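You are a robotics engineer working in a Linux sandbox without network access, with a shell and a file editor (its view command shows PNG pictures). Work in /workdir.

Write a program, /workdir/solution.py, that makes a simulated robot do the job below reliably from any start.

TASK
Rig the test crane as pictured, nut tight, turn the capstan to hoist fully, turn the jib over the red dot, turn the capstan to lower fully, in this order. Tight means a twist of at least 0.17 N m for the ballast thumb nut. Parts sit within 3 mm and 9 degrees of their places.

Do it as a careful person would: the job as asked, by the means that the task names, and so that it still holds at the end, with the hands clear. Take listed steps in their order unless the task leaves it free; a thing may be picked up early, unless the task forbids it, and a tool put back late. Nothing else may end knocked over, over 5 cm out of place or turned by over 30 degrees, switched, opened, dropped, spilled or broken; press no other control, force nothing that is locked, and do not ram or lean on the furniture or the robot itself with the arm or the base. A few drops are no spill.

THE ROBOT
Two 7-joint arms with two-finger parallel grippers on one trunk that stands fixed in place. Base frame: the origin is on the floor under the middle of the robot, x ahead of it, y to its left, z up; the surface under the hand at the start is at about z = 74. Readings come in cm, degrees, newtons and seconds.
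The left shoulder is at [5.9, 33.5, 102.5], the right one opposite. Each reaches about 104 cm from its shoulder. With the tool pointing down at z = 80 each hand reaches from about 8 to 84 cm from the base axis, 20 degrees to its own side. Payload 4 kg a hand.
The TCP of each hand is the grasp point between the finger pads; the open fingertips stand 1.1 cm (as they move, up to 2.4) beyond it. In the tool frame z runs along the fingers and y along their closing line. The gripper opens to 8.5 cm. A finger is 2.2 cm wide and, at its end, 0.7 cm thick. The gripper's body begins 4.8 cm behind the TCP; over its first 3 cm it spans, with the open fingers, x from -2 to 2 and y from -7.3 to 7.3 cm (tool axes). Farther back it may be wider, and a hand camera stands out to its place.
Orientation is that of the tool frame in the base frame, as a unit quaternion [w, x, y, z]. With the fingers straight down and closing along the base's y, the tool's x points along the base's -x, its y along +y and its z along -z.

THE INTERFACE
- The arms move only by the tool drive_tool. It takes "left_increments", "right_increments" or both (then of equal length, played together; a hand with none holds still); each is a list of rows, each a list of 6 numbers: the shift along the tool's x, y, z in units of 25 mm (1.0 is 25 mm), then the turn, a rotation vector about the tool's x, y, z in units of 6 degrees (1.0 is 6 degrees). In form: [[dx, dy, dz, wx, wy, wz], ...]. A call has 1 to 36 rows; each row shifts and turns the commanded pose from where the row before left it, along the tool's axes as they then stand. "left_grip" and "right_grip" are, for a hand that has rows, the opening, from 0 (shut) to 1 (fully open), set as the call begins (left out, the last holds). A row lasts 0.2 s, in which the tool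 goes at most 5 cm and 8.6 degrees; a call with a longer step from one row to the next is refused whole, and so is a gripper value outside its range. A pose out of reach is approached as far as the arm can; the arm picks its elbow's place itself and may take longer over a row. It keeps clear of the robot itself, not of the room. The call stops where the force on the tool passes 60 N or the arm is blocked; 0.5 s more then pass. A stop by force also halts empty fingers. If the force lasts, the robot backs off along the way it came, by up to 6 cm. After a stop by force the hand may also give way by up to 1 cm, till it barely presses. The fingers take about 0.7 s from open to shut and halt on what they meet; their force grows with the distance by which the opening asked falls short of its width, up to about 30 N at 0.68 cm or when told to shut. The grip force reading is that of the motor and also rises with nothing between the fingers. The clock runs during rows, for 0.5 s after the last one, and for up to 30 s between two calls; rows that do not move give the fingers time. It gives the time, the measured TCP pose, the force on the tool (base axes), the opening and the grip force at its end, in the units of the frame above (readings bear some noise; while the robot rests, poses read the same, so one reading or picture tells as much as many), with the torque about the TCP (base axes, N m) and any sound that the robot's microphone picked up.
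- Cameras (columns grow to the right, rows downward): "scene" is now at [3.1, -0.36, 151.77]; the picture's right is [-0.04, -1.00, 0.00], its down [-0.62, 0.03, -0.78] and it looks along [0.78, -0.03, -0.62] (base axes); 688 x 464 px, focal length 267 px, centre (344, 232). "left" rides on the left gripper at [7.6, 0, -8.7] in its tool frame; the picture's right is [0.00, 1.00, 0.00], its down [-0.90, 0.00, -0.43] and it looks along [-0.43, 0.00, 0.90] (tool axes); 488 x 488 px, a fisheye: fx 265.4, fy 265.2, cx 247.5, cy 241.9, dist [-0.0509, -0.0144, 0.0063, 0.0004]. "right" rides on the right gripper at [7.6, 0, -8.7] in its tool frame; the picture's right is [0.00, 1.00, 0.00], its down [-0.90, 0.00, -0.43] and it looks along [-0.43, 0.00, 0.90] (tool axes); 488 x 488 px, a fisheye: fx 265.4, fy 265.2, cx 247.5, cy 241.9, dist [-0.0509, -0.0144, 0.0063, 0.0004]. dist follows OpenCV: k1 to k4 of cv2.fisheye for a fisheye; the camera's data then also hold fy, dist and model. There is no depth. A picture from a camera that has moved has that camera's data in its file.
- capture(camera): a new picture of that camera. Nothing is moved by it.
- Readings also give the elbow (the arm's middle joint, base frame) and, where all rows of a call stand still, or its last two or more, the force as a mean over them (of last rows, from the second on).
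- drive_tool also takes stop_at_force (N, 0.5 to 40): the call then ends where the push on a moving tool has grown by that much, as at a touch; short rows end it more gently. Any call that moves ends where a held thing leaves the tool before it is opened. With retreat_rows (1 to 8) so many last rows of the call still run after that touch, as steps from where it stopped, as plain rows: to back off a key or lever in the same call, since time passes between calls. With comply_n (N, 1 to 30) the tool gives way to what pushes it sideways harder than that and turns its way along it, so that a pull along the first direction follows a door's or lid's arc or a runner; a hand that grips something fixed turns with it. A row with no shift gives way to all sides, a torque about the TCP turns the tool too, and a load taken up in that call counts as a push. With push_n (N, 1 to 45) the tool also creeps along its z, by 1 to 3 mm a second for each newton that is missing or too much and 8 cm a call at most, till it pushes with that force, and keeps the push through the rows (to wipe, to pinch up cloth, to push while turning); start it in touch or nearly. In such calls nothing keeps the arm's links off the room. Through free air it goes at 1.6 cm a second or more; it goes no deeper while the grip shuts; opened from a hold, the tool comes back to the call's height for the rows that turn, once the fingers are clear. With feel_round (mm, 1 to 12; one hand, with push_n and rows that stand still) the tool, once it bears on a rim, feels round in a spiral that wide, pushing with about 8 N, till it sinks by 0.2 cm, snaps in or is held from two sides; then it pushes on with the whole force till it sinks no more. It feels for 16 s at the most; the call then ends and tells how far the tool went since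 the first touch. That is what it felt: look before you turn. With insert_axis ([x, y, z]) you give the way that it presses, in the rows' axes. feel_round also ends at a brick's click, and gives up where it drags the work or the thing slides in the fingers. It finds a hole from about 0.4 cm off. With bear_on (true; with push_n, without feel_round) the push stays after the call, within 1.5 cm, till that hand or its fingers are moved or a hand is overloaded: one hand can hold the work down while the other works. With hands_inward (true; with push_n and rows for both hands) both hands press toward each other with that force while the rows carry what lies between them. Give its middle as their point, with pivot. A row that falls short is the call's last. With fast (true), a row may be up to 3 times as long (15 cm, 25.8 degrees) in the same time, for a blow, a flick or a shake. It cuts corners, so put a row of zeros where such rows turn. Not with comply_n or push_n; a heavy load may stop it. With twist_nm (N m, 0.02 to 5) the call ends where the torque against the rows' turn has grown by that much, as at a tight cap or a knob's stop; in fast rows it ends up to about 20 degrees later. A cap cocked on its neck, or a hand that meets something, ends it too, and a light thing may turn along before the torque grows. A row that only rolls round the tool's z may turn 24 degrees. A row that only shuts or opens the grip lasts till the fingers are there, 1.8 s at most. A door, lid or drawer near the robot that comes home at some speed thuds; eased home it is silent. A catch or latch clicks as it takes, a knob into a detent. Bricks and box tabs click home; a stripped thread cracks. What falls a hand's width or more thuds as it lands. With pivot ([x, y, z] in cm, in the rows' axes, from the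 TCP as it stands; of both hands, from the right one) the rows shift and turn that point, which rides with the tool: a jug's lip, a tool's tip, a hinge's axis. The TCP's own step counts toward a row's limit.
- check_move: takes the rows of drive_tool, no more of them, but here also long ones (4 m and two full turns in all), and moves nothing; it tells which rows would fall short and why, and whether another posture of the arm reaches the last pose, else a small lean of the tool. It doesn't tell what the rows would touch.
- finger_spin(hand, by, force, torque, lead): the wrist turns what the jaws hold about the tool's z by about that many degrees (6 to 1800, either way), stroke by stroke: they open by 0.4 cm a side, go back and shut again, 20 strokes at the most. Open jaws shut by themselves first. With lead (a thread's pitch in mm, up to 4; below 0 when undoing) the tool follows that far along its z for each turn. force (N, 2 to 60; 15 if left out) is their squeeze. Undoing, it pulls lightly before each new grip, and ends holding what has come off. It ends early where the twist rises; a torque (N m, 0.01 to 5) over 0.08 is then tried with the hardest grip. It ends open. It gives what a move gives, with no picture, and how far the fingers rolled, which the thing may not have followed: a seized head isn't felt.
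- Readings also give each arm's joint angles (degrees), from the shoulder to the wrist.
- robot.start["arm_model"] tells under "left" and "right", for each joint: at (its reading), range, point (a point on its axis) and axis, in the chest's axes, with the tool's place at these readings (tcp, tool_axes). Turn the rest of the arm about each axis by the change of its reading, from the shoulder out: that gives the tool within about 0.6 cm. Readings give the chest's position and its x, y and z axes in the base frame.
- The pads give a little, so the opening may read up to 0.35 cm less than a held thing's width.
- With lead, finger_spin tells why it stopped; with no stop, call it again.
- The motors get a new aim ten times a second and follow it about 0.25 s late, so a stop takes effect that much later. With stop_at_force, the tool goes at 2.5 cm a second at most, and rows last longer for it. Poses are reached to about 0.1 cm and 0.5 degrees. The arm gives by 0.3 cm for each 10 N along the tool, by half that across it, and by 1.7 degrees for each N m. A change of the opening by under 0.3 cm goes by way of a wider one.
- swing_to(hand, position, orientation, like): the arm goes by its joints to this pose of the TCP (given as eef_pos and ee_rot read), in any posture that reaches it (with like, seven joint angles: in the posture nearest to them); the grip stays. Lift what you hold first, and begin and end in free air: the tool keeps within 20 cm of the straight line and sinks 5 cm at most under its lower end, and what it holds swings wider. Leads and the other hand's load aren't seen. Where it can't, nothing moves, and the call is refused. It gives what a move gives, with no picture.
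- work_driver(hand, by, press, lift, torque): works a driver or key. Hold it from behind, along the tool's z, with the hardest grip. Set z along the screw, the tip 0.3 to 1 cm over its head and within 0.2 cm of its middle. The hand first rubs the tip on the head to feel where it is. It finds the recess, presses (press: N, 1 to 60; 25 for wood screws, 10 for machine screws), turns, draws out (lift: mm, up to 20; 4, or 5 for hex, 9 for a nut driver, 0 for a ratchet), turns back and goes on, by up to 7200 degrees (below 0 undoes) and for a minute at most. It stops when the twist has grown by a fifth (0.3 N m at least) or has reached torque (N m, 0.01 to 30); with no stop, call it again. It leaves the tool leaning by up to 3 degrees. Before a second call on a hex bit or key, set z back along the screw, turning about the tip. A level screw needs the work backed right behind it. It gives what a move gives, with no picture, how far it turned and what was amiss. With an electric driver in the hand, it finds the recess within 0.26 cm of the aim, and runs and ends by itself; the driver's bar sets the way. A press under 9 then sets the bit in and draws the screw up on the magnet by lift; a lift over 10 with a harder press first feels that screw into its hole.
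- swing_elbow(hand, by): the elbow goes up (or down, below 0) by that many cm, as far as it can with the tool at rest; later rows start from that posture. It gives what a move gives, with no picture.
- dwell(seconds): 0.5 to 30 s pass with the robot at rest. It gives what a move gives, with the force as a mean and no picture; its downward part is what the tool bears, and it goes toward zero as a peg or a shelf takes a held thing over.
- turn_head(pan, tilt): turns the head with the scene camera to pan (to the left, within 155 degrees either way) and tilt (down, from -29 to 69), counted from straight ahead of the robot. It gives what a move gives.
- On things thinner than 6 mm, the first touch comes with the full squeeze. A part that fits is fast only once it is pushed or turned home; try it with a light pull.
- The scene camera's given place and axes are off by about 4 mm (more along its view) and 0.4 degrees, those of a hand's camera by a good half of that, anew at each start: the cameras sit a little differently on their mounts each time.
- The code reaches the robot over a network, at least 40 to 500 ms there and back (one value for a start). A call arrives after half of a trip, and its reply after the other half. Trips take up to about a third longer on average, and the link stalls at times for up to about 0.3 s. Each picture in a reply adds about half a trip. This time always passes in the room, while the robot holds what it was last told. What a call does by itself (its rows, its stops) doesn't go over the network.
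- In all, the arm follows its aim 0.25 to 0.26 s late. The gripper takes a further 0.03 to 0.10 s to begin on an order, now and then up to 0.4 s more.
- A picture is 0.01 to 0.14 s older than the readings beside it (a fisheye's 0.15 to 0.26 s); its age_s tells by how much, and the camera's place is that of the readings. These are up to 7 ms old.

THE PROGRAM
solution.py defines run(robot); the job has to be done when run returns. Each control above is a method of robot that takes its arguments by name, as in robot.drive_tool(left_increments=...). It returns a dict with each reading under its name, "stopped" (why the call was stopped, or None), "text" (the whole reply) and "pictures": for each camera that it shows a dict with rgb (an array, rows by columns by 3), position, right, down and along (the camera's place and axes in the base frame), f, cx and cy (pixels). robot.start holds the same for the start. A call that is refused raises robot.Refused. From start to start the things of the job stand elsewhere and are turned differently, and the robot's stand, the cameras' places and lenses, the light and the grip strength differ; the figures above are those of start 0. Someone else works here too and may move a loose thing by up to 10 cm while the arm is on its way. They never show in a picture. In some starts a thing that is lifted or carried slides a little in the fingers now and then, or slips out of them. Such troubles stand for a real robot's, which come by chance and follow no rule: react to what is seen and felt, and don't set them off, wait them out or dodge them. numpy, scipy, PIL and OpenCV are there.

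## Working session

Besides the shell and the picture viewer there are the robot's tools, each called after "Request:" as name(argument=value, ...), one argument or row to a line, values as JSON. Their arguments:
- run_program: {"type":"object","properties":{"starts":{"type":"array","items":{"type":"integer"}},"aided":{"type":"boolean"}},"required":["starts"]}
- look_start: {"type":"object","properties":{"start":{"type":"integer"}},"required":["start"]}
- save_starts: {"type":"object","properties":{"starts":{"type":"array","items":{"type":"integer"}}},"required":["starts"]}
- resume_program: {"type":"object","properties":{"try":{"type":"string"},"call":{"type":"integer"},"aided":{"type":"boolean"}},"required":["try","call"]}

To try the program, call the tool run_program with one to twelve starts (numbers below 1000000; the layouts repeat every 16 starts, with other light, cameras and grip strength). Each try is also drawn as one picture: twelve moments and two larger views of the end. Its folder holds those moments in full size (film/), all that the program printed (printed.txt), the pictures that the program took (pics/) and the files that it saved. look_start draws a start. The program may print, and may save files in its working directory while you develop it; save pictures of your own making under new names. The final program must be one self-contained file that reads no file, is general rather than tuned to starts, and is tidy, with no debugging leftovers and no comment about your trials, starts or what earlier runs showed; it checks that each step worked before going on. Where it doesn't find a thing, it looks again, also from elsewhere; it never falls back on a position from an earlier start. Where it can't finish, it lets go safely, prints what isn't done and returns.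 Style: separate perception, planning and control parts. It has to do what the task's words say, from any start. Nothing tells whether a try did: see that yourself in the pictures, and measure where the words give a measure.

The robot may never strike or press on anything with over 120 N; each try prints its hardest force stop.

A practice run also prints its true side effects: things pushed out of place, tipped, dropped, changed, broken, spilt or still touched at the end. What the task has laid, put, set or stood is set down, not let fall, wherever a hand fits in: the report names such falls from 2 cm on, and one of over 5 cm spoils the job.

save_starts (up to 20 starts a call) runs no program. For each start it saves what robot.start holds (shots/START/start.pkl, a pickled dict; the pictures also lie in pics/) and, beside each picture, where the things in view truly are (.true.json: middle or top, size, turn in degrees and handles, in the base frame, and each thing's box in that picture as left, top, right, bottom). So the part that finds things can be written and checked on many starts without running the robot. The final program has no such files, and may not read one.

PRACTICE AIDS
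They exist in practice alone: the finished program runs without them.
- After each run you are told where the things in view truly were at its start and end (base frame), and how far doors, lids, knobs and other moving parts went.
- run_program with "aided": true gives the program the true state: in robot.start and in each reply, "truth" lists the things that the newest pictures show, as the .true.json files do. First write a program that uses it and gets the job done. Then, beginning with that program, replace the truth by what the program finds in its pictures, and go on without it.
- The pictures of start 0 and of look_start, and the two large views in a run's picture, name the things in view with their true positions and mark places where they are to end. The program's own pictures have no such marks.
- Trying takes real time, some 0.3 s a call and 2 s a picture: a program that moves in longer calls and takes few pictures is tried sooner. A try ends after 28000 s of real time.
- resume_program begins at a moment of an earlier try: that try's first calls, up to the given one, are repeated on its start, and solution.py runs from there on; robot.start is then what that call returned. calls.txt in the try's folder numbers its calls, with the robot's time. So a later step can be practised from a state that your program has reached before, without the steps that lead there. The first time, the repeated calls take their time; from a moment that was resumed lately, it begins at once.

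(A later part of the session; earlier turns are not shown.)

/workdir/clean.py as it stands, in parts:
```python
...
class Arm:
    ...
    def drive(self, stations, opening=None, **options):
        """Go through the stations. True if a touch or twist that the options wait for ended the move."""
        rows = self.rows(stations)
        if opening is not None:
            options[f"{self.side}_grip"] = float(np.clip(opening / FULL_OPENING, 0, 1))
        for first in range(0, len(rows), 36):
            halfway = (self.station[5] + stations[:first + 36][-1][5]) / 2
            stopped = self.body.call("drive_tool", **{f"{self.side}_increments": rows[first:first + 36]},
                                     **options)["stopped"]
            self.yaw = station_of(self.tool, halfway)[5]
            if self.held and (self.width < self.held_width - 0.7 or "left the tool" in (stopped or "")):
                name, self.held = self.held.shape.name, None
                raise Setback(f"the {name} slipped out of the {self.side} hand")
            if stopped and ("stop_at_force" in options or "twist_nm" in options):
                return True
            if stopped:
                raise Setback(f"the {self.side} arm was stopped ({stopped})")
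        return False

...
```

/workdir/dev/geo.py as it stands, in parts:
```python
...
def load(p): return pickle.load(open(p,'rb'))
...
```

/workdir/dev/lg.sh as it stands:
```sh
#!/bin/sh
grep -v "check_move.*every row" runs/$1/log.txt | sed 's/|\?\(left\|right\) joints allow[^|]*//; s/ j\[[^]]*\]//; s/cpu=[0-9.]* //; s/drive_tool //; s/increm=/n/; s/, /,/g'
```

```bash
cd /workdir; for d in runs/014_*; do echo $d; grep -h "heard" $d/log.txt | sed 's/ j\[[^]]*\]//; s/cpu=[0-9.]* //; s/drive_tool //; s/increm=/n/; s/, /,/g' | cut -c1-200; done
```

```text
runs/014_start101
2290 t=3447.0 insert>engage>lower>feel r n8 stop_a=4.0 -> [66.34,-24.44,83.36,-0.11,-0.0,0.92] F[-0.3,-0.7,0.6] M[0.07,-0.09,0.03] w5.02 right joints allow a turn about the tool's z of: [200.0,-210.0]
2350 t=3539.2 insert>engage>lower>feel r n8 stop_a=4.0 -> [66.35,-25.62,86.58,-0.34,-0.0,0.8] F[0.2,-0.5,-1.9] M[0.02,-0.06,0.03] w1.27 right joints allow a turn about the tool's z of: [190.0,-210.0]|
2387 t=3596.3 insert>engage>lower>feel r n8 stop_a=4.0 -> [58.85,-25.28,84.47,-0.34,-0.23,180.8] F[-2.0,0.0,-1.5] M[-0.1,0.03,0.0] w3.83 right joints allow a turn about the tool's z of: [360.0,-40.0]|
2445 t=3685.5 insert>engage>lower>feel r n9 stop_a=4.0 -> [62.42,-19.1,86.62,0.16,0.33,90.65] F[0.2,-0.5,-0.4] M[-0.04,0.01,0.01] w2.98 right joints allow a turn about the tool's z of: [280.0,-140.0]|
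runs/014_start102
338 t=622.6 insert>engage>lower>feel r n8 stop_a=4.0 -> [61.27,-24.37,83.71,0.01,-0.46,1.38] F[-2.4,-0.4,0.4] M[0.1,-0.24,0.0] w5.03 right joints allow a turn about the tool's z of: [200.0,-220.0]|hea
404 t=715.9 insert>engage>press_home>press r n4 push_n=7.0 -> [61.42,-25.56,86.36,0.34,0.12,2.06] F[-1.4,1.9,2.3] M[0.01,0.07,-0.01] w1.27 right joints allow a turn about the tool's z of: [210.0,-220.
467 t=805.7 insert>engage>lower>feel r n8 stop_a=4.0 -> [53.84,-25.39,84.46,0.0,-0.11,182.06] F[0.7,2.7,-1.7] M[0.02,-0.09,0.05] w3.83 right joints allow a turn about the tool's z of: [360.0,-60.0]|he
529 t=895.0 insert>engage>press_home>press r n4 push_n=12.0 -> [57.43,-18.96,86.41,-0.08,0.08,92.27] F[-2.6,-2.5,10.9] M[-0.03,0.21,-0.08] w2.99 right joints allow a turn about the tool's z of: [290.0
runs/014_start103
443 t=767.3 insert>engage>lower>feel r n8 stop_a=4.0 -> [66.26,-14.48,83.54,0.0,-0.23,0.46] F[0.4,-0.9,-0.6] M[-0.14,0.02,-0.01] w4.99 right joints allow a turn about the tool's z of: [180.0,-220.0]|h
502 t=852.8 insert>engage>lower>feel r n8 stop_a=4.0 -> [66.38,-15.64,86.55,0.0,-0.0,0.34] F[0.6,0.9,-1.7] M[0.0,-0.07,0.01] w1.27 right joints allow a turn about the tool's z of: [180.0,-210.0]|heard
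578 t=965.9 insert>engage>lower>feel r n8 stop_a=4.0 -> [58.73,-15.27,84.6,0.35,-0.23,180.92] F[-0.3,-0.8,-1.7] M[0.03,0.0,-0.03] w3.85 right joints allow a turn about the tool's z of: [360.0,-50.0]|h
637 t=1047.2 insert>engage>lower>feel r n8 stop_a=4.0 -> [62.46,-9.12,86.52,0.0,-0.0,90.4] F[0.0,-0.6,-0.9] M[-0.03,0.02,-0.01] w3.01 right joints allow a turn about the tool's z of: [260.0,-140.0]|he
runs/014_start104
381 t=658.5 insert>engage>press_home>press r n4 push_n=7.0 -> [61.25,-14.45,83.55,0.12,-0.11,0.57] F[-0.3,1.6,-1.5] M[0.09,-0.09,-0.03] w4.98 right joints allow a turn about the tool's z of: [190.0,-2
441 t=734.4 insert>engage>press_home>press r n4 push_n=7.0 -> [61.43,-15.53,86.52,0.12,-0.11,0.8] F[0.1,1.1,-0.8] M[-0.04,-0.02,0.0] w1.25 right joints allow a turn about the tool's z of: [190.0,-220.
767 t=1087.5 insert>engage>lower>feel r n8 stop_a=4.0 -> [53.84,-15.36,84.49,-0.11,-0.23,182.29] F[0.4,1.7,-1.8] M[0.05,0.06,0.02] w3.87 right joints allow a turn about the tool's z of: [360.0,-60.0]|
826 t=1154.9 insert>engage>press_home>press r n4 push_n=12.0 -> [57.35,-9.07,86.51,-0.4,-0.25,92.43] F[-2.4,-4.2,11.8] M[-0.12,0.04,-0.07] w2.93 right joints allow a turn about the tool's z of: [280.0
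runs/014_start105
357 t=639.2 insert>engage>press_home>press r n4 push_n=7.0 -> [61.33,-19.38,83.5,0.12,-0.11,1.03] F[-1.5,3.4,-0.9] M[-0.41,0.06,-0.06] w5.00 right joints allow a turn about the tool's z of: [200.0,-22
415 t=710.0 insert>engage>press_home>press r n4 push_n=7.0 -> [61.47,-20.49,86.5,-0.23,-0.0,1.15] F[1.1,0.5,-1.2] M[0.02,0.07,-0.04] w1.28 right joints allow a turn about the tool's z of: [200.0,-220.
572 t=869.0 insert>engage>press_home>press r n4 push_n=12.0 -> [54.14,-20.4,84.5,0.12,-0.34,182.98] F[-5.1,-0.7,12.3] M[-0.07,0.08,0.06] w3.81 right joints allow a turn about the tool's z of: [360.0,-
633 t=947.7 insert>engage>press_home>press r n4 push_n=7.0 -> [57.3,-14.01,86.52,0.08,0.08,92.92] F[-0.7,-1.7,8.1] M[0.04,0.07,0.01] w2.91 right joints allow a turn about the tool's z of: [290.0,-150.
runs/014_start106
458 t=745.0 insert>engage>lower>feel r n8 stop_a=4.0 -> [66.36,-19.45,83.5,-0.34,-0.0,0.23] F[-0.5,0.0,-1.0] M[0.02,0.02,0.04] w5.00 right joints allow a turn about the tool's z of: [190.0,-210.0]|hea
498 t=789.4 insert>engage>press_home>press r n4 push_n=12.0 -> [66.43,-20.58,86.41,0.12,-0.34,0.23] F[-4.7,1.5,10.6] M[0.05,0.15,0.05] w1.26 right joints allow a turn about the tool's z of: [190.0,-21
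runs/014_start108
485 t=862.6 insert>engage>press_home>press r n4 push_n=12.0 -> [61.35,-14.47,83.58,-0.23,-0.23,0.57] F[1.6,-0.1,10.3] M[0.08,0.0,-0.05] w5.03 right joints allow a turn about the tool's z of: [190.0,-2
550 t=957.4 insert>engage>press_home>press r n4 push_n=12.0 -> [61.32,-15.62,86.53,-0.11,-0.23,0.46] F[-5.3,1.4,12.4] M[0.03,0.13,0.08] w1.30 right joints allow a turn about the tool's z of: [190.0,-2
615 t=1050.8 insert>engage>press_home>press r n4 push_n=12.0 -> [54.01,-15.32,84.44,0.46,-0.23,180.8] F[-6.1,-3.4,11.4] M[0.08,0.13,0.03] w3.82 right joints allow a turn about the tool's z of: [360.0,
677 t=1140.4 insert>engage>press_home>press r n4 push_n=12.0 -> [57.51,-9.13,86.52,-0.08,-0.24,90.81] F[-4.1,-1.8,11.3] M[0.01,0.1,0.0] w2.93 right joints allow a turn about the tool's z of: [280.0,-1
runs/014_start109
447 t=834.8 insert>engage>press_home>press r n4 push_n=7.0 -> [66.26,-14.43,83.4,0.0,-0.0,0.69] F[-1.8,0.6,-1.4] M[-0.07,-0.04,-0.01] w5.02 right joints allow a turn about the tool's z of: [180.0,-220
509 t=930.2 insert>engage>lower>feel r n8 stop_a=4.0 -> [66.22,-15.68,86.44,-0.11,-0.12,0.92] F[3.4,0.1,0.4] M[0.04,-0.14,-0.04] w1.24 right joints allow a turn about the tool's z of: [180.0,-210.0]|h
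542 t=982.9 insert>engage>lower>feel r n8 stop_a=4.0 -> [58.8,-15.21,84.51,0.34,-0.23,179.89] F[-1.3,-1.8,-1.2] M[0.06,0.05,0.01] w3.82 right joints allow a turn about the tool's z of: [360.0,-50.0]|h
605 t=1080.3 insert>engage>press_home>press r n4 push_n=12.0 -> [62.5,-9.12,86.51,0.16,-0.0,89.84] F[-2.1,-3.0,11.1] M[0.0,0.05,0.03] w2.91 right joints allow a turn about the tool's z of: [260.0,-140
runs/014_start110
376 t=682.3 insert>engage>lower>feel r n8 stop_a=4.0 -> [66.45,-14.42,83.39,-0.12,0.11,1.15] F[0.4,-0.9,-1.9] M[-0.1,-0.09,-0.02] w5.02 right joints allow a turn about the tool's z of: [180.0,-220.0]|
439 t=768.6 insert>engage>press_home>press r n4 push_n=7.0 -> [66.25,-15.63,86.68,-0.12,0.11,0.69] F[-1.8,-0.9,5.6] M[-0.01,0.08,0.03] w1.28 right joints allow a turn about the tool's z of: [180.0,-21
500 t=850.5 insert>engage>lower>feel r n8 stop_a=4.0 -> [58.92,-15.28,84.37,0.11,0.0,180.69] F[-0.3,-1.6,-0.5] M[0.38,-0.1,-0.09] w3.85 right joints allow a turn about the tool's z of: [360.0,-50.0]|h
runs/014_start111
435 t=722.7 insert>engage>lower>feel r n8 stop_a=4.0 -> [61.32,-14.49,83.49,-0.11,0.0,-0.11] F[-0.1,0.6,-1.7] M[0.02,-0.21,-0.01] w5.01 right joints allow a turn about the tool's z of: [190.0,-230.0]|
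498 t=802.0 insert>engage>press_home>press r n4 push_n=7.0 -> [61.37,-15.64,86.58,-0.23,-0.12,0.23] F[-1.5,-0.3,6.5] M[-0.02,0.12,0.05] w1.26 right joints allow a turn about the tool's z of: [190.0,-2
runs/014_start98
383 t=803.8 insert>engage>press_home>press r n4 push_n=7.0 -> [66.46,-14.45,83.41,0.0,-0.11,0.69] F[-3.3,-1.3,-1.0] M[-0.05,0.03,0.0] w5.00 right joints allow a turn about the tool's z of: [180.0,-220
447 t=908.9 insert>engage>lower>feel r n8 stop_a=4.0 -> [66.17,-15.68,86.5,0.11,0.12,0.92] F[0.6,0.1,0.9] M[0.05,0.07,-0.01] w1.28 right joints allow a turn about the tool's z of: [180.0,-210.0]|heard
874 t=1576.3 insert>engage>lower>feel r n8 stop_a=4.0 -> [58.83,-15.34,84.64,-0.11,-0.35,181.6] F[1.1,1.0,-0.8] M[-0.31,0.09,0.03] w3.84 right joints allow a turn about the tool's z of: [360.0,-50.0]|
932 t=1676.9 insert>engage>lower>feel r n8 stop_a=4.0 -> [62.39,-9.24,86.56,-0.4,-0.25,91.3] F[-0.5,-3.2,0.0] M[0.03,-0.12,-0.03] w2.97 right joints allow a turn about the tool's z of: [270.0,-140.0]|
runs/014_start99
375 t=802.5 insert>engage>press_home>press r n4 push_n=12.0 -> [66.4,-19.34,83.62,-0.23,-0.12,1.15] F[-6.4,-1.0,11.5] M[-0.17,0.06,0.11] w4.98 right joints allow a turn about the tool's z of: [190.0,-
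439 t=914.6 insert>engage>press_home>press r n4 push_n=7.0 -> [66.29,-20.52,86.66,0.34,0.23,1.6] F[-0.3,1.8,-1.1] M[-0.02,0.05,0.02] w1.27 right joints allow a turn about the tool's z of: [190.0,-210.
503 t=1027.6 insert>engage>lower>feel r n8 stop_a=4.0 -> [59.07,-20.37,84.37,0.35,-0.11,181.95] F[0.8,-2.0,-1.2] M[0.56,-0.05,-0.07] w3.85 right joints allow a turn about the tool's z of: [360.0,-50.0
566 t=1138.3 insert>engage>lower>feel r n8 stop_a=4.0 -> [62.36,-14.02,86.7,0.08,0.08,92.75] F[0.4,0.2,-1.6] M[0.06,-0.02,0.01] w2.91 right joints allow a turn about the tool's z of: [280.0,-140.0]|he
```

```bash
cd /workdir; grep -n "REFUSED\|swing_to" runs/014_start104/log.txt | cut -c1-330; grep -c REFUSED runs/014_*/log.txt; grep -B3 -A12 -m1 REFUSED runs/014_start104/log.txt | sed 's/|\?\(left\|right\) joints allow[^|]*//' | cut -c1-260
```

```text
3:2 t=7.8 cpu=0.0 find_fixtures>reset_posture swing_to l positi=[34.0, 42.0, 104.0] -> [34.01, 42.0, 104.0, -0.0, -0.11, -0.23] F[-0.3, -0.2, -0.5] M[0.02, -0.03, -0.04] w8.50 j[-50, 0, -31, 107, 0, 72, 18] 
5:4 t=15.0 cpu=0.0 find_fixtures>reset_posture swing_to r positi=[34.0, -42.0, 104.0] -> [34.04, -42.01, 103.95, 0.23, 0.0, 0.23] F[0.4, 0.1, 0.2] M[-0.01, 0.02, 0.02] w8.50 j[-39, 0, -21, 107, 0, 72, 18] 
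433:334 t=596.0 cpu=0.0 views>use>park>reset_posture swing_to r positi=[34.0, -42.0, 104.0] -> [33.97, -42.03, 104.03, 0.0, 0.34, -0.0] F[0.1, -0.4, 0.3] M[0.01, 0.01, 0.03] w0.97 j[-2, -1, 15, 108, 0, 72, 17] 
457:356 t=626.6 cpu=0.0 views>use>park>reset_posture swing_to l positi=[34.0, 42.0, 104.0] -> [34.06, 41.94, 103.95, 0.0, -0.0, -0.34] F[0.4, -0.6, -0.8] M[-0.03, -0.03, 0.01] w6.50 j[-14, 0, 3, 108, 0, 72, 18] 
637:REFUSED swing_to swing_to was refused (it found no way there; nothing moved)
638:##### Setback: swing_to was refused (it found no way there; nothing moved).
664:REFUSED swing_to swing_to was refused (it found no way there; nothing moved)
665:##### Setback: swing_to was refused (it found no way there; nothing moved).
691:REFUSED swing_to swing_to was refused (it found no way there; nothing moved)
692:##### Setback: swing_to was refused (it found no way there; nothing moved).
718:REFUSED swing_to swing_to was refused (it found no way there; nothing moved)
719:##### Setback: swing_to was refused (it found no way there; nothing moved).
745:REFUSED swing_to swing_to was refused (it found no way there; nothing moved)
746:##### Setback: swing_to was refused (it found no way there; nothing moved).
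773:REFUSED swing_to swing_to was refused (it found no way there; nothing moved)
774:##### Setback: swing_to was refused (it found no way there; nothing moved).
800:REFUSED swing_to swing_to was refused (it found no way there; nothing moved)
801:##### Setback: swing_to was refused (it found no way there; nothing moved).
826:634 t=946.4 cpu=0.0 views>use>park>reset_posture swing_to r positi=[34.0, -42.0, 104.0] -> [34.05, -42.04, 104.0, 0.23, -0.0, -0.0] F[-0.3, 0.2, -0.5] M[-0.01, -0.02, -0.03] w0.98 j[-19, 0, 0, 108, 0, 72, 18] 
runs/014_start101/log.txt:0
runs/014_start102/log.txt:0
runs/014_start103/log.txt:0
runs/014_start104/log.txt:7
runs/014_start105/log.txt:0
runs/014_start106/log.txt:0
runs/014_start108/log.txt:0
runs/014_start109/log.txt:0
runs/014_start110/log.txt:0
runs/014_start111/log.txt:0
runs/014_start98/log.txt:0
runs/014_start99/log.txt:0
   * scan_colours 
499 t=806.8 cpu=0.3 park>go>way>can_follow check_move r increm=3 every row is in reach
500 t=811.0 cpu=0.0 use>park>go>travel drive_tool r increm=16 -> [34.03, -41.93, 104.18, -0.11, 0.11, 0.34] F[-0.3, 0.3, 0.2] M[-0.02, 0.0, -0.01] w0.98 j[59, 30, 114, 109, 152, -84, -118] 
REFUSED swing_to swing_to was refused (it found no way there; nothing moved)
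##### Setback: swing_to was refused (it found no way there; nothing moved).
501 t=811.0 cpu=0.1 search>views>way>can_follow check_move r increm=2 every row is in reach
502 t=813.8 cpu=0.0 find>search>views>travel drive_tool r increm=9 grip=0.12 -> [36.49, -9.73, 91.28, 0.13, 0.1, -14.7] F[0.2, -0.8, 0.5] M[-0.04, -0.01, 0.05] w0.98 j[87, 66, 108, 111, 119, -97, -164] 
503 t=814.8 cpu=0.0 find>search>views>travel drive_tool r increm=2 -> [36.38, -9.75, 91.44, -0.3, -0.54, -14.7] F[0.4, 0.1, -0.1] M[0.01, 0.01, 0.02] w0.98 j[87, 66, 109, 111, 119, -96, -165] 
504 t=814.8 cpu=0.0 search>views>_look>look capture r  PIC 94
   * recognise cab [38.53, -0.51, 75.97] yaw 60.1 tilt 0.1 ERR [0.03, -0.01, -0.03] tyaw 60.0 ttilt 0 score 26.9 col 0.41 rim 0.84 shown 1.00
   * scan_colours cab [38.53, -0.51, 75.97] yaw 60.1 tilt 0.1 ERR [0.03, -0.01, -0.03] tyaw 60.0 ttilt 0
505 t=814.8 cpu=2.4 search>views>way>can_follow check_move r increm=1 right hand would fall short: row 1 (row 1: joint 6, 7 at its end (1 is at the shoulder); short by 2.5 cm and 2.0 degrees; another posture of the arm reaches the last pose)
506 t=814.8 cpu=0.0 search>views>way>can_follow check_move r increm=2 right hand would fall short: row 2 (row 2: joint 6, 7 at its end (1 is at the shoulder); short by 2.5 cm and 3.0 degrees; another posture of the arm reaches the last pose)
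507 t=814.8 cpu=0.0 search>views>way>can_follow check_move r increm=2 right hand would fall short: row 1, 2 (row 1: joint 6, 7 at its end (1 is at the shoulder); short by 1.5 cm and 1.0 degrees; another posture of the arm reaches the last pose)
508 t=814.8 cpu=0.0 search>views>way>can_follow check_move r increm=2 right hand would fall short: row 1, 2 (row 1: joint 6, 7 at its end (1 is at the shoulder); short by 8.5 cm and 0.0 degrees; another posture of the arm reaches the last pose)
509 t=814.8 cpu=0.0 search>views>way>can_follow check_move r increm=3 right hand would fall short: row 1, 2, 3 (row 1: joint 6, 7 at its end (1 is at the shoulder); short by 1.7 cm and 1.0 degrees; another posture of the arm reaches the last pose)
```

```bash
cd /workdir; sed -n '458,640p' runs/014_start104/log.txt | grep "drive_tool r\|swing\|####" | sed 's/|\?\(left\|right\) joints allow[^|]*//; s/cpu=[0-9.]* //; s/drive_tool //; s/F\[.*w\([0-9.]*\) j/ w\1 j/' | cut -c1-190 | head -60; echo; grep -B1 "REFUSED" runs/014_start104/log.txt | grep -o "j\[.*\]"; sed -n '825p' runs/014_start104/log.txt | grep -o "j\[.*\]"
```

```text
358 t=629.5 fetch>inspect>views>travel r increm=10 grip=0.12 -> [38.36, -7.51, 84.95, 0.05, -0.34, 15.06]  w0.97 j[34, 28, -5, 109, 4, 41, -27] 
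361 t=631.3 fetch>inspect>views>travel r increm=4 grip=0.12 -> [34.72, 5.48, 85.07, -0.16, 0.33, 15.51]  w0.97 j[49, 35, -5, 95, 4, 49, -41] 
364 t=637.7 fetch>take>pick>travel r increm=15 grip=0.85 -> [38.6, -0.56, 82.22, -0.01, -0.26, 120.41]  w7.26 j[23, 41, -32, 100, 29, 46, 49] 
365 t=638.7 fetch>take>pick>travel r increm=2 -> [38.52, -0.47, 80.9, 0.01, 0.26, 120.41]  w7.26 j[24, 42, -32, 101, 29, 45, 49] 
367 t=640.0 fetch>take>pick>settle r increm=2 -> [38.44, -0.41, 79.79, 0.08, -0.31, 120.25]  w7.26 j[25, 43, -30, 102, 31, 43, 48] 
368 t=642.1 fetch>take>pick>feel r increm=8 stop_a=4.0 -> [38.51, -0.5, 76.83, 0.01, 0.26, 120.25]  w7.26 j[26, 46, -29, 102, 32, 39, 47] 
369 t=643.8 take>pick>grip>set_fingers r increm=1 grip=0.0 -> [38.49, -0.5, 76.82, 0.01, 0.26, 120.41]  w4.98 j[26, 46, -29, 102, 32, 39, 47] 
371 t=648.8 fit>line_up>views>travel r increm=21 -> [61.27, -6.95, 93.08, 0.14, 0.22, -10.91]  w4.98 j[24, 46, 0, 56, 0, 76, -36] 
374 t=651.1 fit>line_up>go>travel r increm=5 -> [61.27, -14.45, 94.54, -0.11, -0.0, 0.11]  w4.98 j[17, 41, -3, 63, 2, 74, -19] 
375 t=652.3 fit>line_up>go>travel r increm=3 -> [61.37, -14.37, 85.64, -0.11, -0.23, 0.57]  w4.98 j[17, 46, -3, 71, 2, 61, -19] 
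377 t=653.8 fit>insert>settle r increm=2 -> [61.33, -14.5, 84.65, 0.46, -0.23, 0.11]  w4.98 j[16, 47, -3, 72, 2, 60, -19] 
378 t=654.6 fit>insert>settle r increm=1 -> [61.24, -14.56, 84.65, -0.11, -0.23, 0.11]  w4.98 j[17, 47, -2, 72, 2, 60, -20] 
379 t=655.3 fit>insert>settle r increm=1 -> [61.27, -14.53, 84.73, -0.0, 0.34, 0.57]  w4.98 j[16, 47, -3, 71, 2, 61, -19] 
380 t=657.1 insert>engage>lower>feel r increm=8 stop_a=4.0 -> [61.32, -14.54, 84.16, -0.0, 0.34, 0.57]  w4.98 j[16, 48, -3, 71, 2, 60, -19] |stopped in row 6 (right hand): TOUCH
381 t=658.5 insert>engage>press_home>press r increm=4 push_n=7.0 -> [61.25, -14.45, 83.55, 0.12, -0.11, 0.57]  w4.98 j[16, 48, -3, 73, 2, 58, -19] |heard: snap
382 t=659.2 engage>press_home>press>ease r increm=1 -> [61.26, -14.45, 83.55, 0.12, -0.11, 0.57]  w4.98 j[16, 48, -3, 72, 2, 59, -19] 
383 t=660.2 fit>release>set_fingers r increm=1 grip=0.68 -> [61.32, -14.53, 83.6, 0.11, 0.46, 0.57]  w5.74 j[16, 48, -3, 72, 2, 59, -19] 
384 t=661.6 fit>withdraw r increm=4 -> [61.25, -14.52, 88.14, 0.11, 0.46, 0.57]  w5.74 j[16, 45, -3, 69, 2, 65, -19] 
386 t=663.5 fit>gap_on_peg>views>travel r increm=6 grip=0.12 -> [60.74, -7.46, 94.19, -0.13, -0.1, -11.25]  w0.92 j[24, 45, 0, 58, 0, 76, -36] 
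387 t=664.5 fit>gap_on_peg>views>travel r increm=2 -> [60.69, -7.58, 91.11, -0.13, -0.1, -11.25]  w0.92 j[24, 46, 0, 61, 0, 72, -36] 
390 t=668.1 fit>gap_on_peg>views>travel r increm=13 grip=0.12 -> [55.0, -11.26, 91.2, 0.18, 0.15, -101.03]  w0.92 j[36, 38, 21, 79, -14, 65, -113] 
##### Now fitting the exhaust stack.
393 t=672.7 use>park>go>travel r increm=16 -> [34.05, -41.92, 104.02, 0.0, -0.23, 0.11]  w0.92 j[2, -1, 20, 109, 0, 72, 17] 
417 t=708.3 fetch>inspect>views>travel r increm=10 grip=0.12 -> [38.46, -7.51, 85.17, 0.08, 0.24, 15.06]  w0.92 j[36, 28, -2, 109, 1, 42, -24] 
420 t=710.3 fetch>inspect>views>travel r increm=4 grip=0.12 -> [34.9, 5.5, 85.2, -0.2, -0.26, 14.95]  w0.92 j[52, 35, -1, 95, 1, 49, -39] 
423 t=713.8 fetch>take>pick>travel r increm=11 grip=0.41 -> [38.66, -0.63, 82.94, -0.16, -0.0, 92.43]  w3.52 j[29, 38, -22, 100, 19, 45, 30] 
424 t=714.8 fetch>take>pick>travel r increm=2 -> [38.71, -0.57, 81.42, 0.32, 0.01, 92.27]  w3.52 j[29, 39, -22, 101, 20, 42, 30] 
426 t=716.1 fetch>take>pick>settle r increm=2 -> [38.64, -0.68, 80.5, -0.16, -0.0, 92.43]  w3.52 j[30, 40, -21, 101, 20, 41, 29] 
427 t=716.8 fetch>take>pick>settle r increm=1 -> [38.61, -0.55, 80.39, -0.16, -0.0, 92.27]  w3.52 j[30, 40, -21, 101, 20, 41, 29] 
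428 t=719.0 fetch>take>pick>feel r increm=8 stop_a=4.0 -> [38.64, -0.53, 77.41, 0.24, 0.09, 92.11]  w3.52 j[31, 43, -19, 102, 22, 37, 27] 
429 t=720.2 take>pick>grip>set_fingers r increm=1 grip=0.0 -> [38.64, -0.52, 77.41, 0.24, 0.09, 92.11]  w1.29 j[31, 43, -19, 102, 22, 37, 27] 
431 t=724.6 fit>line_up>views>travel r increm=18 -> [61.44, -8.25, 95.43, -0.44, 0.16, -12.06]  w1.29 j[25, 45, 3, 55, -2, 80, -34] 
434 t=727.1 fit>line_up>go>travel r increm=5 -> [61.43, -15.57, 96.04, 0.12, -0.11, 0.8]  w1.29 j[17, 40, 0, 62, 0, 76, -16] 
435 t=728.2 fit>line_up>go>travel r increm=3 -> [61.49, -15.67, 88.53, 0.23, -0.11, 0.8]  w1.29 j[17, 44, 0, 70, 0, 65, -16] 
437 t=729.7 fit>insert>settle r increm=2 -> [61.44, -15.5, 87.53, -0.46, -0.12, 0.8]  w1.29 j[17, 45, 0, 70, 0, 64, -16] 
438 t=730.5 fit>insert>settle r increm=1 -> [61.43, -15.66, 87.55, -0.46, -0.12, 0.8]  w1.29 j[17, 45, 0, 70, 0, 64, -16] 
439 t=731.4 fit>insert>settle r increm=1 -> [61.42, -15.56, 87.64, 0.0, -0.11, 0.8]  w1.29 j[17, 44, 0, 70, 0, 64, -16] 
440 t=733.1 insert>engage>lower>feel r increm=8 stop_a=4.0 -> [61.4, -15.58, 87.15, 0.12, -0.11, 0.8]  w1.29 j[17, 45, 0, 71, 0, 63, -16] |stopped in row 6 (right hand): TOUCH
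441 t=734.4 insert>engage>press_home>press r increm=4 push_n=7.0 -> [61.43, -15.53, 86.52, 0.12, -0.11, 0.8]  w1.25 j[17, 45, 0, 71, 0, 62, -16] |heard: snap
442 t=735.2 engage>press_home>press>ease r increm=1 -> [61.43, -15.53, 86.52, 0.12, -0.11, 0.8]  w1.25 j[17, 45, 0, 71, 0, 62, -16] 
443 t=736.2 fit>release>set_fingers r increm=1 grip=0.24 -> [61.45, -15.57, 86.58, 0.12, -0.11, 0.8]  w2.04 j[17, 45, 0, 71, 0, 62, -16] 
444 t=737.5 fit>withdraw r increm=4 -> [61.42, -15.51, 90.98, 0.12, -0.11, 0.8]  w2.04 j[17, 43, 0, 68, 0, 68, -16] 
446 t=739.5 fit>gap_on_peg>views>travel r increm=6 grip=0.12 -> [60.81, -8.63, 96.95, 0.0, -0.0, -12.06]  w1.03 j[25, 43, 3, 55, -2, 80, -34] 
447 t=740.4 fit>gap_on_peg>views>travel r increm=2 -> [60.77, -8.75, 93.68, 0.0, -0.0, -12.06]  w1.03 j[25, 44, 3, 60, -2, 75, -34] 
450 t=744.0 fit>gap_on_peg>views>travel r increm=13 grip=0.12 -> [55.43, -12.23, 93.8, -0.32, 0.03, -102.18]  w1.03 j[36, 36, 24, 77, -15, 69, -113] 
451 t=745.0 fit>gap_on_peg>views>travel r increm=2 -> [55.14, -12.37, 93.65, 0.16, -0.02, -102.18]  w1.03 j[36, 36, 24, 78, -15, 68, -112] 
##### Now fitting the cab.
454 t=748.5 fetch>inspect>views>travel r increm=8 grip=0.12 -> [38.65, 9.61, 84.6, 0.07, 0.09, -72.91]  w1.03 j[61, 42, 15, 84, -12, 55, -115] 
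457 t=750.5 fetch>inspect>views>travel r increm=5 grip=0.12 -> [51.82, 13.38, 84.63, -0.07, -0.09, -72.91]  w1.03 j[51, 57, 15, 51, -13, 72, -111] 
460 t=762.4 fetch>relay>pick>travel r increm=36 grip=0.71 -> [43.75, 8.84, 83.08, 15.18, -31.74, -187.94]  w6.04 j[60, 37, 4, 114, 97, 15, 20] 
461 t=764.1 fetch>relay>pick>travel r increm=6 grip=0.71 -> [42.52, 8.18, 82.81, 17.22, -35.74, 205.92]  w6.04 j[62, 37, 3, 120, 120, 22, 28] 
462 t=765.2 fetch>relay>pick>travel r increm=2 -> [42.62, 8.16, 79.75, 17.68, -36.27, 205.85]  w6.04 j[59, 42, -1, 120, 128, 28, 20] 
464 t=766.5 fetch>relay>pick>settle r increm=2 -> [43.18, 8.4, 79.0, 17.28, -36.22, 206.09]  w6.04 j[59, 43, 0, 119, 128, 28, 21] 
465 t=768.7 fetch>relay>pick>feel r increm=8 stop_a=4.0 -> [44.92, 9.32, 76.66, 17.07, -35.79, 205.8]  w6.04 j[56, 47, -1, 116, 131, 28, 20] 
466 t=770.4 relay>pick>grip>set_fingers r increm=1 grip=0.0 -> [44.9, 9.32, 76.68, 17.18, -35.76, 205.8]  w3.85 j[56, 47, -1, 116, 131, 28, 20] 
468 t=775.1 relay>set_down>go>travel r increm=19 -> [39.71, -1.2, 84.21, 24.66, 43.27, 150.36]  w3.85 j[35, 59, 30, 77, 126, -97, -21] 
469 t=776.2 relay>set_down>go>travel r increm=3 -> [39.75, -1.17, 79.59, 25.5, 43.53, 150.02]  w3.85 j[34, 63, 28, 77, 124, -94, -18] 
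470 t=779.7 fetch>relay>set_down>feel r increm=20 stop_a=3.0 -> [39.62, -1.16, 77.15, 25.16, 43.32, 149.81]  w3.85 j[34, 66, 28, 77, 124, -92, -17] |stopped in row 15 (right hand): TOUCH
471 t=780.7 relay>set_down>release>set_fingers r increm=1 grip=0.63 -> [39.62, -1.16, 77.14, 25.01, 43.39, 149.93]  w5.40 j[34, 66, 28, 77, 124, -92, -17] 
472 t=782.0 fetch>relay>set_down>withdraw r increm=4 -> [42.64, -2.91, 80.11, 25.16, 43.32, 149.81]  w5.40 j[31, 65, 28, 72, 126, -98, -20] 

j[59, 30, 114, 109, 152, -84, -118] right joints allow a turn about the tool's z of: [90.0, -320.0]
j[56, 32, 114, 109, 150, -86, -115] right joints allow a turn about the tool's z of: [90.0, -320.0]
j[55, 35, 116, 110, 148, -87, -112] right joints allow a turn about the tool's z of: [90.0, -320.0]
j[54, 37, 118, 110, 147, -89, -110] right joints allow a turn about the tool's z of: [90.0, -320.0]
j[54, 36, 117, 110, 147, -88, -112] right joints allow a turn about the tool's z of: [90.0, -320.0]
j[54, 37, 117, 110, 147, -89, -110] right joints allow a turn about the tool's z of: [90.0, -320.0]
j[54, 37, 117, 109, 147, -89, -111] right joints allow a turn about the tool's z of: [90.0, -320.0]
j[54, 37, 117, 110, 147, -89, -111] right joints allow a turn about the tool's z of: [90.0, -320.0]
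```

```bash
cd /workdir; python3 - <<'E'
import pickle
s=pickle.load(open('shots/0/start.pkl','rb'))
import pprint; pprint.pprint(s['arm_model']['right'],width=200)
E
```

```text
{'at': [-9.25, 31.0, -46.02, 79.3, 22.19, 78.91, 143.15],
 'axis': [[0.0, 0.0, 1.0], [0.1607, 0.987, 0.0], [-0.5083, 0.0828, -0.8572], [-0.4972, 0.7845, 0.3706], [-0.7853, -0.5885, 0.1922], [-0.5997, 0.8002, -0.0001], [-0.0001, 0.0, 1.0]],
 'point': [[6.0, -33.0, -12.84], [5.91, -33.53, 0.0], [16.5, -35.9, 18.03], [26.88, -37.14, 36.3], [42.93, -24.38, 32.53], [51.24, -18.13, 30.5], [51.23, -18.11, 13.75]],
 'range': [[-175.0, 175.0], [-126.0, 126.0], [-175.0, 175.0], [2.0, 145.0], [-175.0, 175.0], [-117.0, 117.0], [-175.0, 175.0]],
 'slides': [False, False, False, False, False, False, False],
 'tcp': [51.23, -18.11, -0.45],
 'tool_axes': [[-1.0, 0.0, -0.0001], [0.0, 1.0, 0.0], [0.0001, 0.0, -1.0]]}
```

```bash
cd /workdir; sed -n '795,828p' runs/014_start104/log.txt | sed 's/|\?\(left\|right\) joints allow[^|]*//; s/cpu=[0-9.]* //; s/drive_tool //; s/F\[.*w\([0-9.]*\) j/ w\1 j/' | cut -c1-230; sed -n '605,636p' runs/014_start104/log.txt | sed 's/|\?\(left\|right\) joints allow[^|]*//; s/cpu=[0-9.]* //; s/drive_tool //; s/F\[.*w\([0-9.]*\) j/ w\1 j/' | cut -c1-230
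```

```text
   * recognise cab [38.4, -0.49, 75.92] yaw 135.6 tilt 90.0 ERR [-0.1, 0.01, -0.08] tyaw 60.0 ttilt 0 score 12.1 col 0.79 rim 0.75 shown 0.48
   * scan_colours 
613 t=908.0 park>go>way>can_follow check_move r increm=2 every row is in reach
614 t=912.4 use>park>go>travel r increm=8 -> [33.98, -41.81, 104.08, -0.0, -0.23, -0.34]  w0.98 j[55, 37, 117, 110, 147, -89, -111] 
615 t=913.3 use>park>go>travel r increm=2 -> [33.99, -41.95, 104.02, -0.11, 0.34, -0.34]  w0.98 j[54, 37, 117, 109, 147, -89, -111] 
REFUSED swing_to swing_to was refused (it found no way there; nothing moved)
##### Setback: swing_to was refused (it found no way there; nothing moved).
616 t=913.3 search>views>way>can_follow check_move r increm=2 every row is in reach
617 t=916.1 find>search>views>travel r increm=9 grip=0.12 -> [36.27, -9.76, 91.51, 0.13, 0.1, -14.25]  w0.98 j[84, 72, 115, 111, 116, -106, -159] 
618 t=916.1 search>views>_look>look capture r  PIC 112
   * recognise cab [38.47, -0.49, 75.98] yaw 60.1 tilt 0.1 ERR [-0.03, 0.01, -0.02] tyaw 60.0 ttilt 0 score 27.4 col 0.44 rim 0.84 shown 1.00
   * scan_colours cab [38.47, -0.49, 75.98] yaw 60.1 tilt 0.1 ERR [-0.03, 0.01, -0.02] tyaw 60.0 ttilt 0
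619 t=916.1 search>views>way>can_follow check_move r increm=1 right hand would fall short: row 1 (row 1: joint 6, 7 at its end (1 is at the shoulder); short by 2.4 cm and 2.0 degrees; another posture of the arm reaches the last po
620 t=916.1 search>views>way>can_follow check_move r increm=2 right hand would fall short: row 2 (row 2: joint 6, 7 at its end (1 is at the shoulder); short by 2.2 cm and 3.0 degrees; another posture of the arm reaches the last po
621 t=916.1 search>views>way>can_follow check_move r increm=2 right hand would fall short: row 1, 2 (row 1: joint 6, 7 at its end (1 is at the shoulder); short by 1.4 cm and 1.0 degrees; another posture of the arm reaches the last
622 t=916.1 search>views>way>can_follow check_move r increm=2 right hand would fall short: row 1, 2 (row 1: joint 6, 7 at its end (1 is at the shoulder); short by 8.1 cm and 0.0 degrees; another posture of the arm reaches the last
623 t=916.1 search>views>way>can_follow check_move r increm=3 right hand would fall short: row 1, 2, 3 (row 1: joint 6, 7 at its end (1 is at the shoulder); short by 1.5 cm and 1.0 degrees; another posture of the arm reaches the l
624 t=916.1 search>views>way>can_follow check_move r increm=4 right hand would fall short: row 4 (row 4: joint 6, 7 at its end (1 is at the shoulder); short by 3.3 cm and 1.0 degrees; another posture of the arm reaches the last po
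625 t=916.1 search>views>way>can_follow check_move r increm=4 right hand would fall short: row 4 (row 4: joint 6, 7 at its end (1 is at the shoulder); short by 4.3 cm and 0.0 degrees; another posture of the arm reaches the last po
626 t=916.1 search>views>way>can_follow check_move r increm=1 every row is in reach
627 t=920.6 find>search>views>travel r increm=4 grip=0.12 -> [32.35, -18.33, 91.47, -0.06, -0.34, -21.2]  w0.98 j[83, 66, 118, 124, 125, -96, -151] 
628 t=920.6 search>views>_look>look capture r  PIC 113
   * recognise cab [38.55, -0.46, 75.99] yaw 60.6 tilt 0.1 ERR [0.05, 0.04, -0.01] tyaw 60.0 ttilt 0 score 30.2 col 0.68 rim 0.83 shown 1.00
   * scan_colours cab [38.55, -0.46, 75.99] yaw 60.6 tilt 0.1 ERR [0.05, 0.04, -0.01] tyaw 60.0 ttilt 0
629 t=920.6 search>views>way>can_follow check_move r increm=1 every row is in reach
630 t=924.8 find>search>views>travel r increm=4 grip=0.12 -> [44.72, -17.78, 92.71, 0.2, 0.3, -30.96]  w0.98 j[67, 68, 110, 104, 116, -103, -168] 
631 t=924.8 search>views>_look>look capture r  PIC 114
   * recognise cab [38.37, -0.47, 75.92] yaw 150.5 tilt 90.0 ERR [-0.13, 0.03, -0.08] tyaw 60.0 ttilt 0 score 13.6 col 0.75 rim 0.72 shown 0.53
   * scan_colours 
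632 t=924.8 park>go>way>can_follow check_move r increm=2 every row is in reach
633 t=929.4 use>park>go>travel r increm=8 -> [33.9, -42.07, 104.02, -0.12, -0.34, -0.46]  w0.98 j[54, 37, 117, 110, 147, -89, -111] 
634 t=946.4 views>use>park>reset_posture swing_to r positi=[34.0, -42.0, 104.0] -> [34.05, -42.04, 104.0, 0.23, -0.0, -0.0]  w0.98 j[-19, 0, 0, 108, 0, 72, 18] 
635 t=946.4 search>views>way>can_follow check_move l increm=2 every row is in reach
636 t=949.5 find>search>views>travel l increm=8 grip=0.12 -> [38.08, 13.61, 91.6, 0.13, 0.1, -14.36]  w1.07 j[16, 19, -18, 110, 8, 51, -25] 
478 t=786.8 inspect>views>_look>look capture r  PIC 87
   * recognise cab [38.5, -0.46, 76.03] yaw 60.1 tilt 0.2 ERR [0.0, 0.04, 0.03] tyaw 60.0 ttilt 0 score 46.5 col 0.36 rim 0.83 shown 1.00
##### Setback: the cab isn't where it was seen.
479 t=790.8 fit>empty_hand>withdraw r increm=3 -> [35.09, -6.71, 88.27, 0.0, -0.0, 135.44]  w0.98 j[83, 33, 60, 112, 144, -55, -50] 
480 t=790.8 search>views>way>can_follow check_move r increm=1 every row is in reach
481 t=792.1 find>search>views>travel r increm=3 grip=0.12 -> [31.7, -6.99, 91.43, 0.0, -0.0, 135.44]  w0.98 j[92, 27, 65, 114, 150, -57, -56] 
482 t=792.1 search>views>_look>look capture r  PIC 88
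   * recognise cab [38.51, -0.49, 75.96] yaw 60.3 tilt 0.1 ERR [0.01, 0.01, -0.04] tyaw 60.0 ttilt 0 score 27.6 col 0.49 rim 0.82 shown 1.00
   * scan_colours cab [38.51, -0.49, 75.96] yaw 60.3 tilt 0.1 ERR [0.01, 0.01, -0.04] tyaw 60.0 ttilt 0
483 t=792.1 inspect>views>way>can_follow check_move r increm=1 every row is in reach
484 t=795.9 fetch>inspect>views>travel r increm=3 grip=0.12 -> [35.22, -6.65, 85.28, -0.11, 0.04, 135.33]  w0.98 j[80, 36, 56, 114, 140, -51, -47] 
485 t=795.9 inspect>views>_look>look capture r  PIC 89
486 t=795.9 inspect>views>way>can_follow check_move r increm=1 every row is in reach
487 t=797.6 fetch>inspect>views>travel r increm=4 grip=0.12 -> [44.67, 2.8, 85.23, -0.11, 0.04, 135.44]  w0.98 j[71, 49, 52, 86, 138, -65, -55] 
488 t=797.6 inspect>views>_look>look capture r  PIC 90
   * recognise cab [38.51, -0.46, 76.05] yaw 60.1 tilt 0.3 ERR [0.01, 0.04, 0.05] tyaw 60.0 ttilt 0 score 46.2 col 0.38 rim 0.81 shown 1.00
##### Setback: the cab isn't where it was seen.
489 t=801.9 fit>empty_hand>withdraw r increm=3 -> [44.67, 2.9, 88.22, 0.0, -0.0, 135.44]  w0.98 j[72, 46, 54, 84, 140, -68, -56] 
490 t=801.9 search>views>way>can_follow check_move r increm=1 every row is in reach
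491 t=803.2 find>search>views>travel r increm=3 grip=0.12 -> [44.9, 6.34, 91.51, 0.0, -0.0, 135.44]  w0.98 j[72, 47, 54, 75, 141, -75, -62] 
492 t=803.2 search>views>_look>look capture r  PIC 91
   * scan_colours 
493 t=803.2 search>views>way>can_follow check_move r increm=1 every row is in reach
494 t=805.0 find>search>views>travel r increm=4 grip=0.12 -> [42.58, -3.29, 91.44, 0.1, -0.05, 128.92]  w0.98 j[74, 39, 59, 94, 144, -67, -57] 
495 t=805.0 search>views>_look>look capture r  PIC 92
   * scan_colours 
496 t=805.0 search>views>way>can_follow check_move r increm=1 every row is in reach
497 t=806.8 find>search>views>travel r increm=4 grip=0.12 -> [41.03, -13.91, 92.81, 0.1, -0.06, 118.66]  w0.98 j[73, 30, 66, 107, 148, -63, -56] 
498 t=806.8 search>views>_look>look capture r  PIC 93
   * scan_colours 
499 t=806.8 park>go>way>can_follow check_move r increm=3 every row is in reach
500 t=811.0 use>park>go>travel r increm=16 -> [34.03, -41.93, 104.18, -0.11, 0.11, 0.34]  w0.98 j[59, 30, 114, 109, 152, -84, -118] 
```

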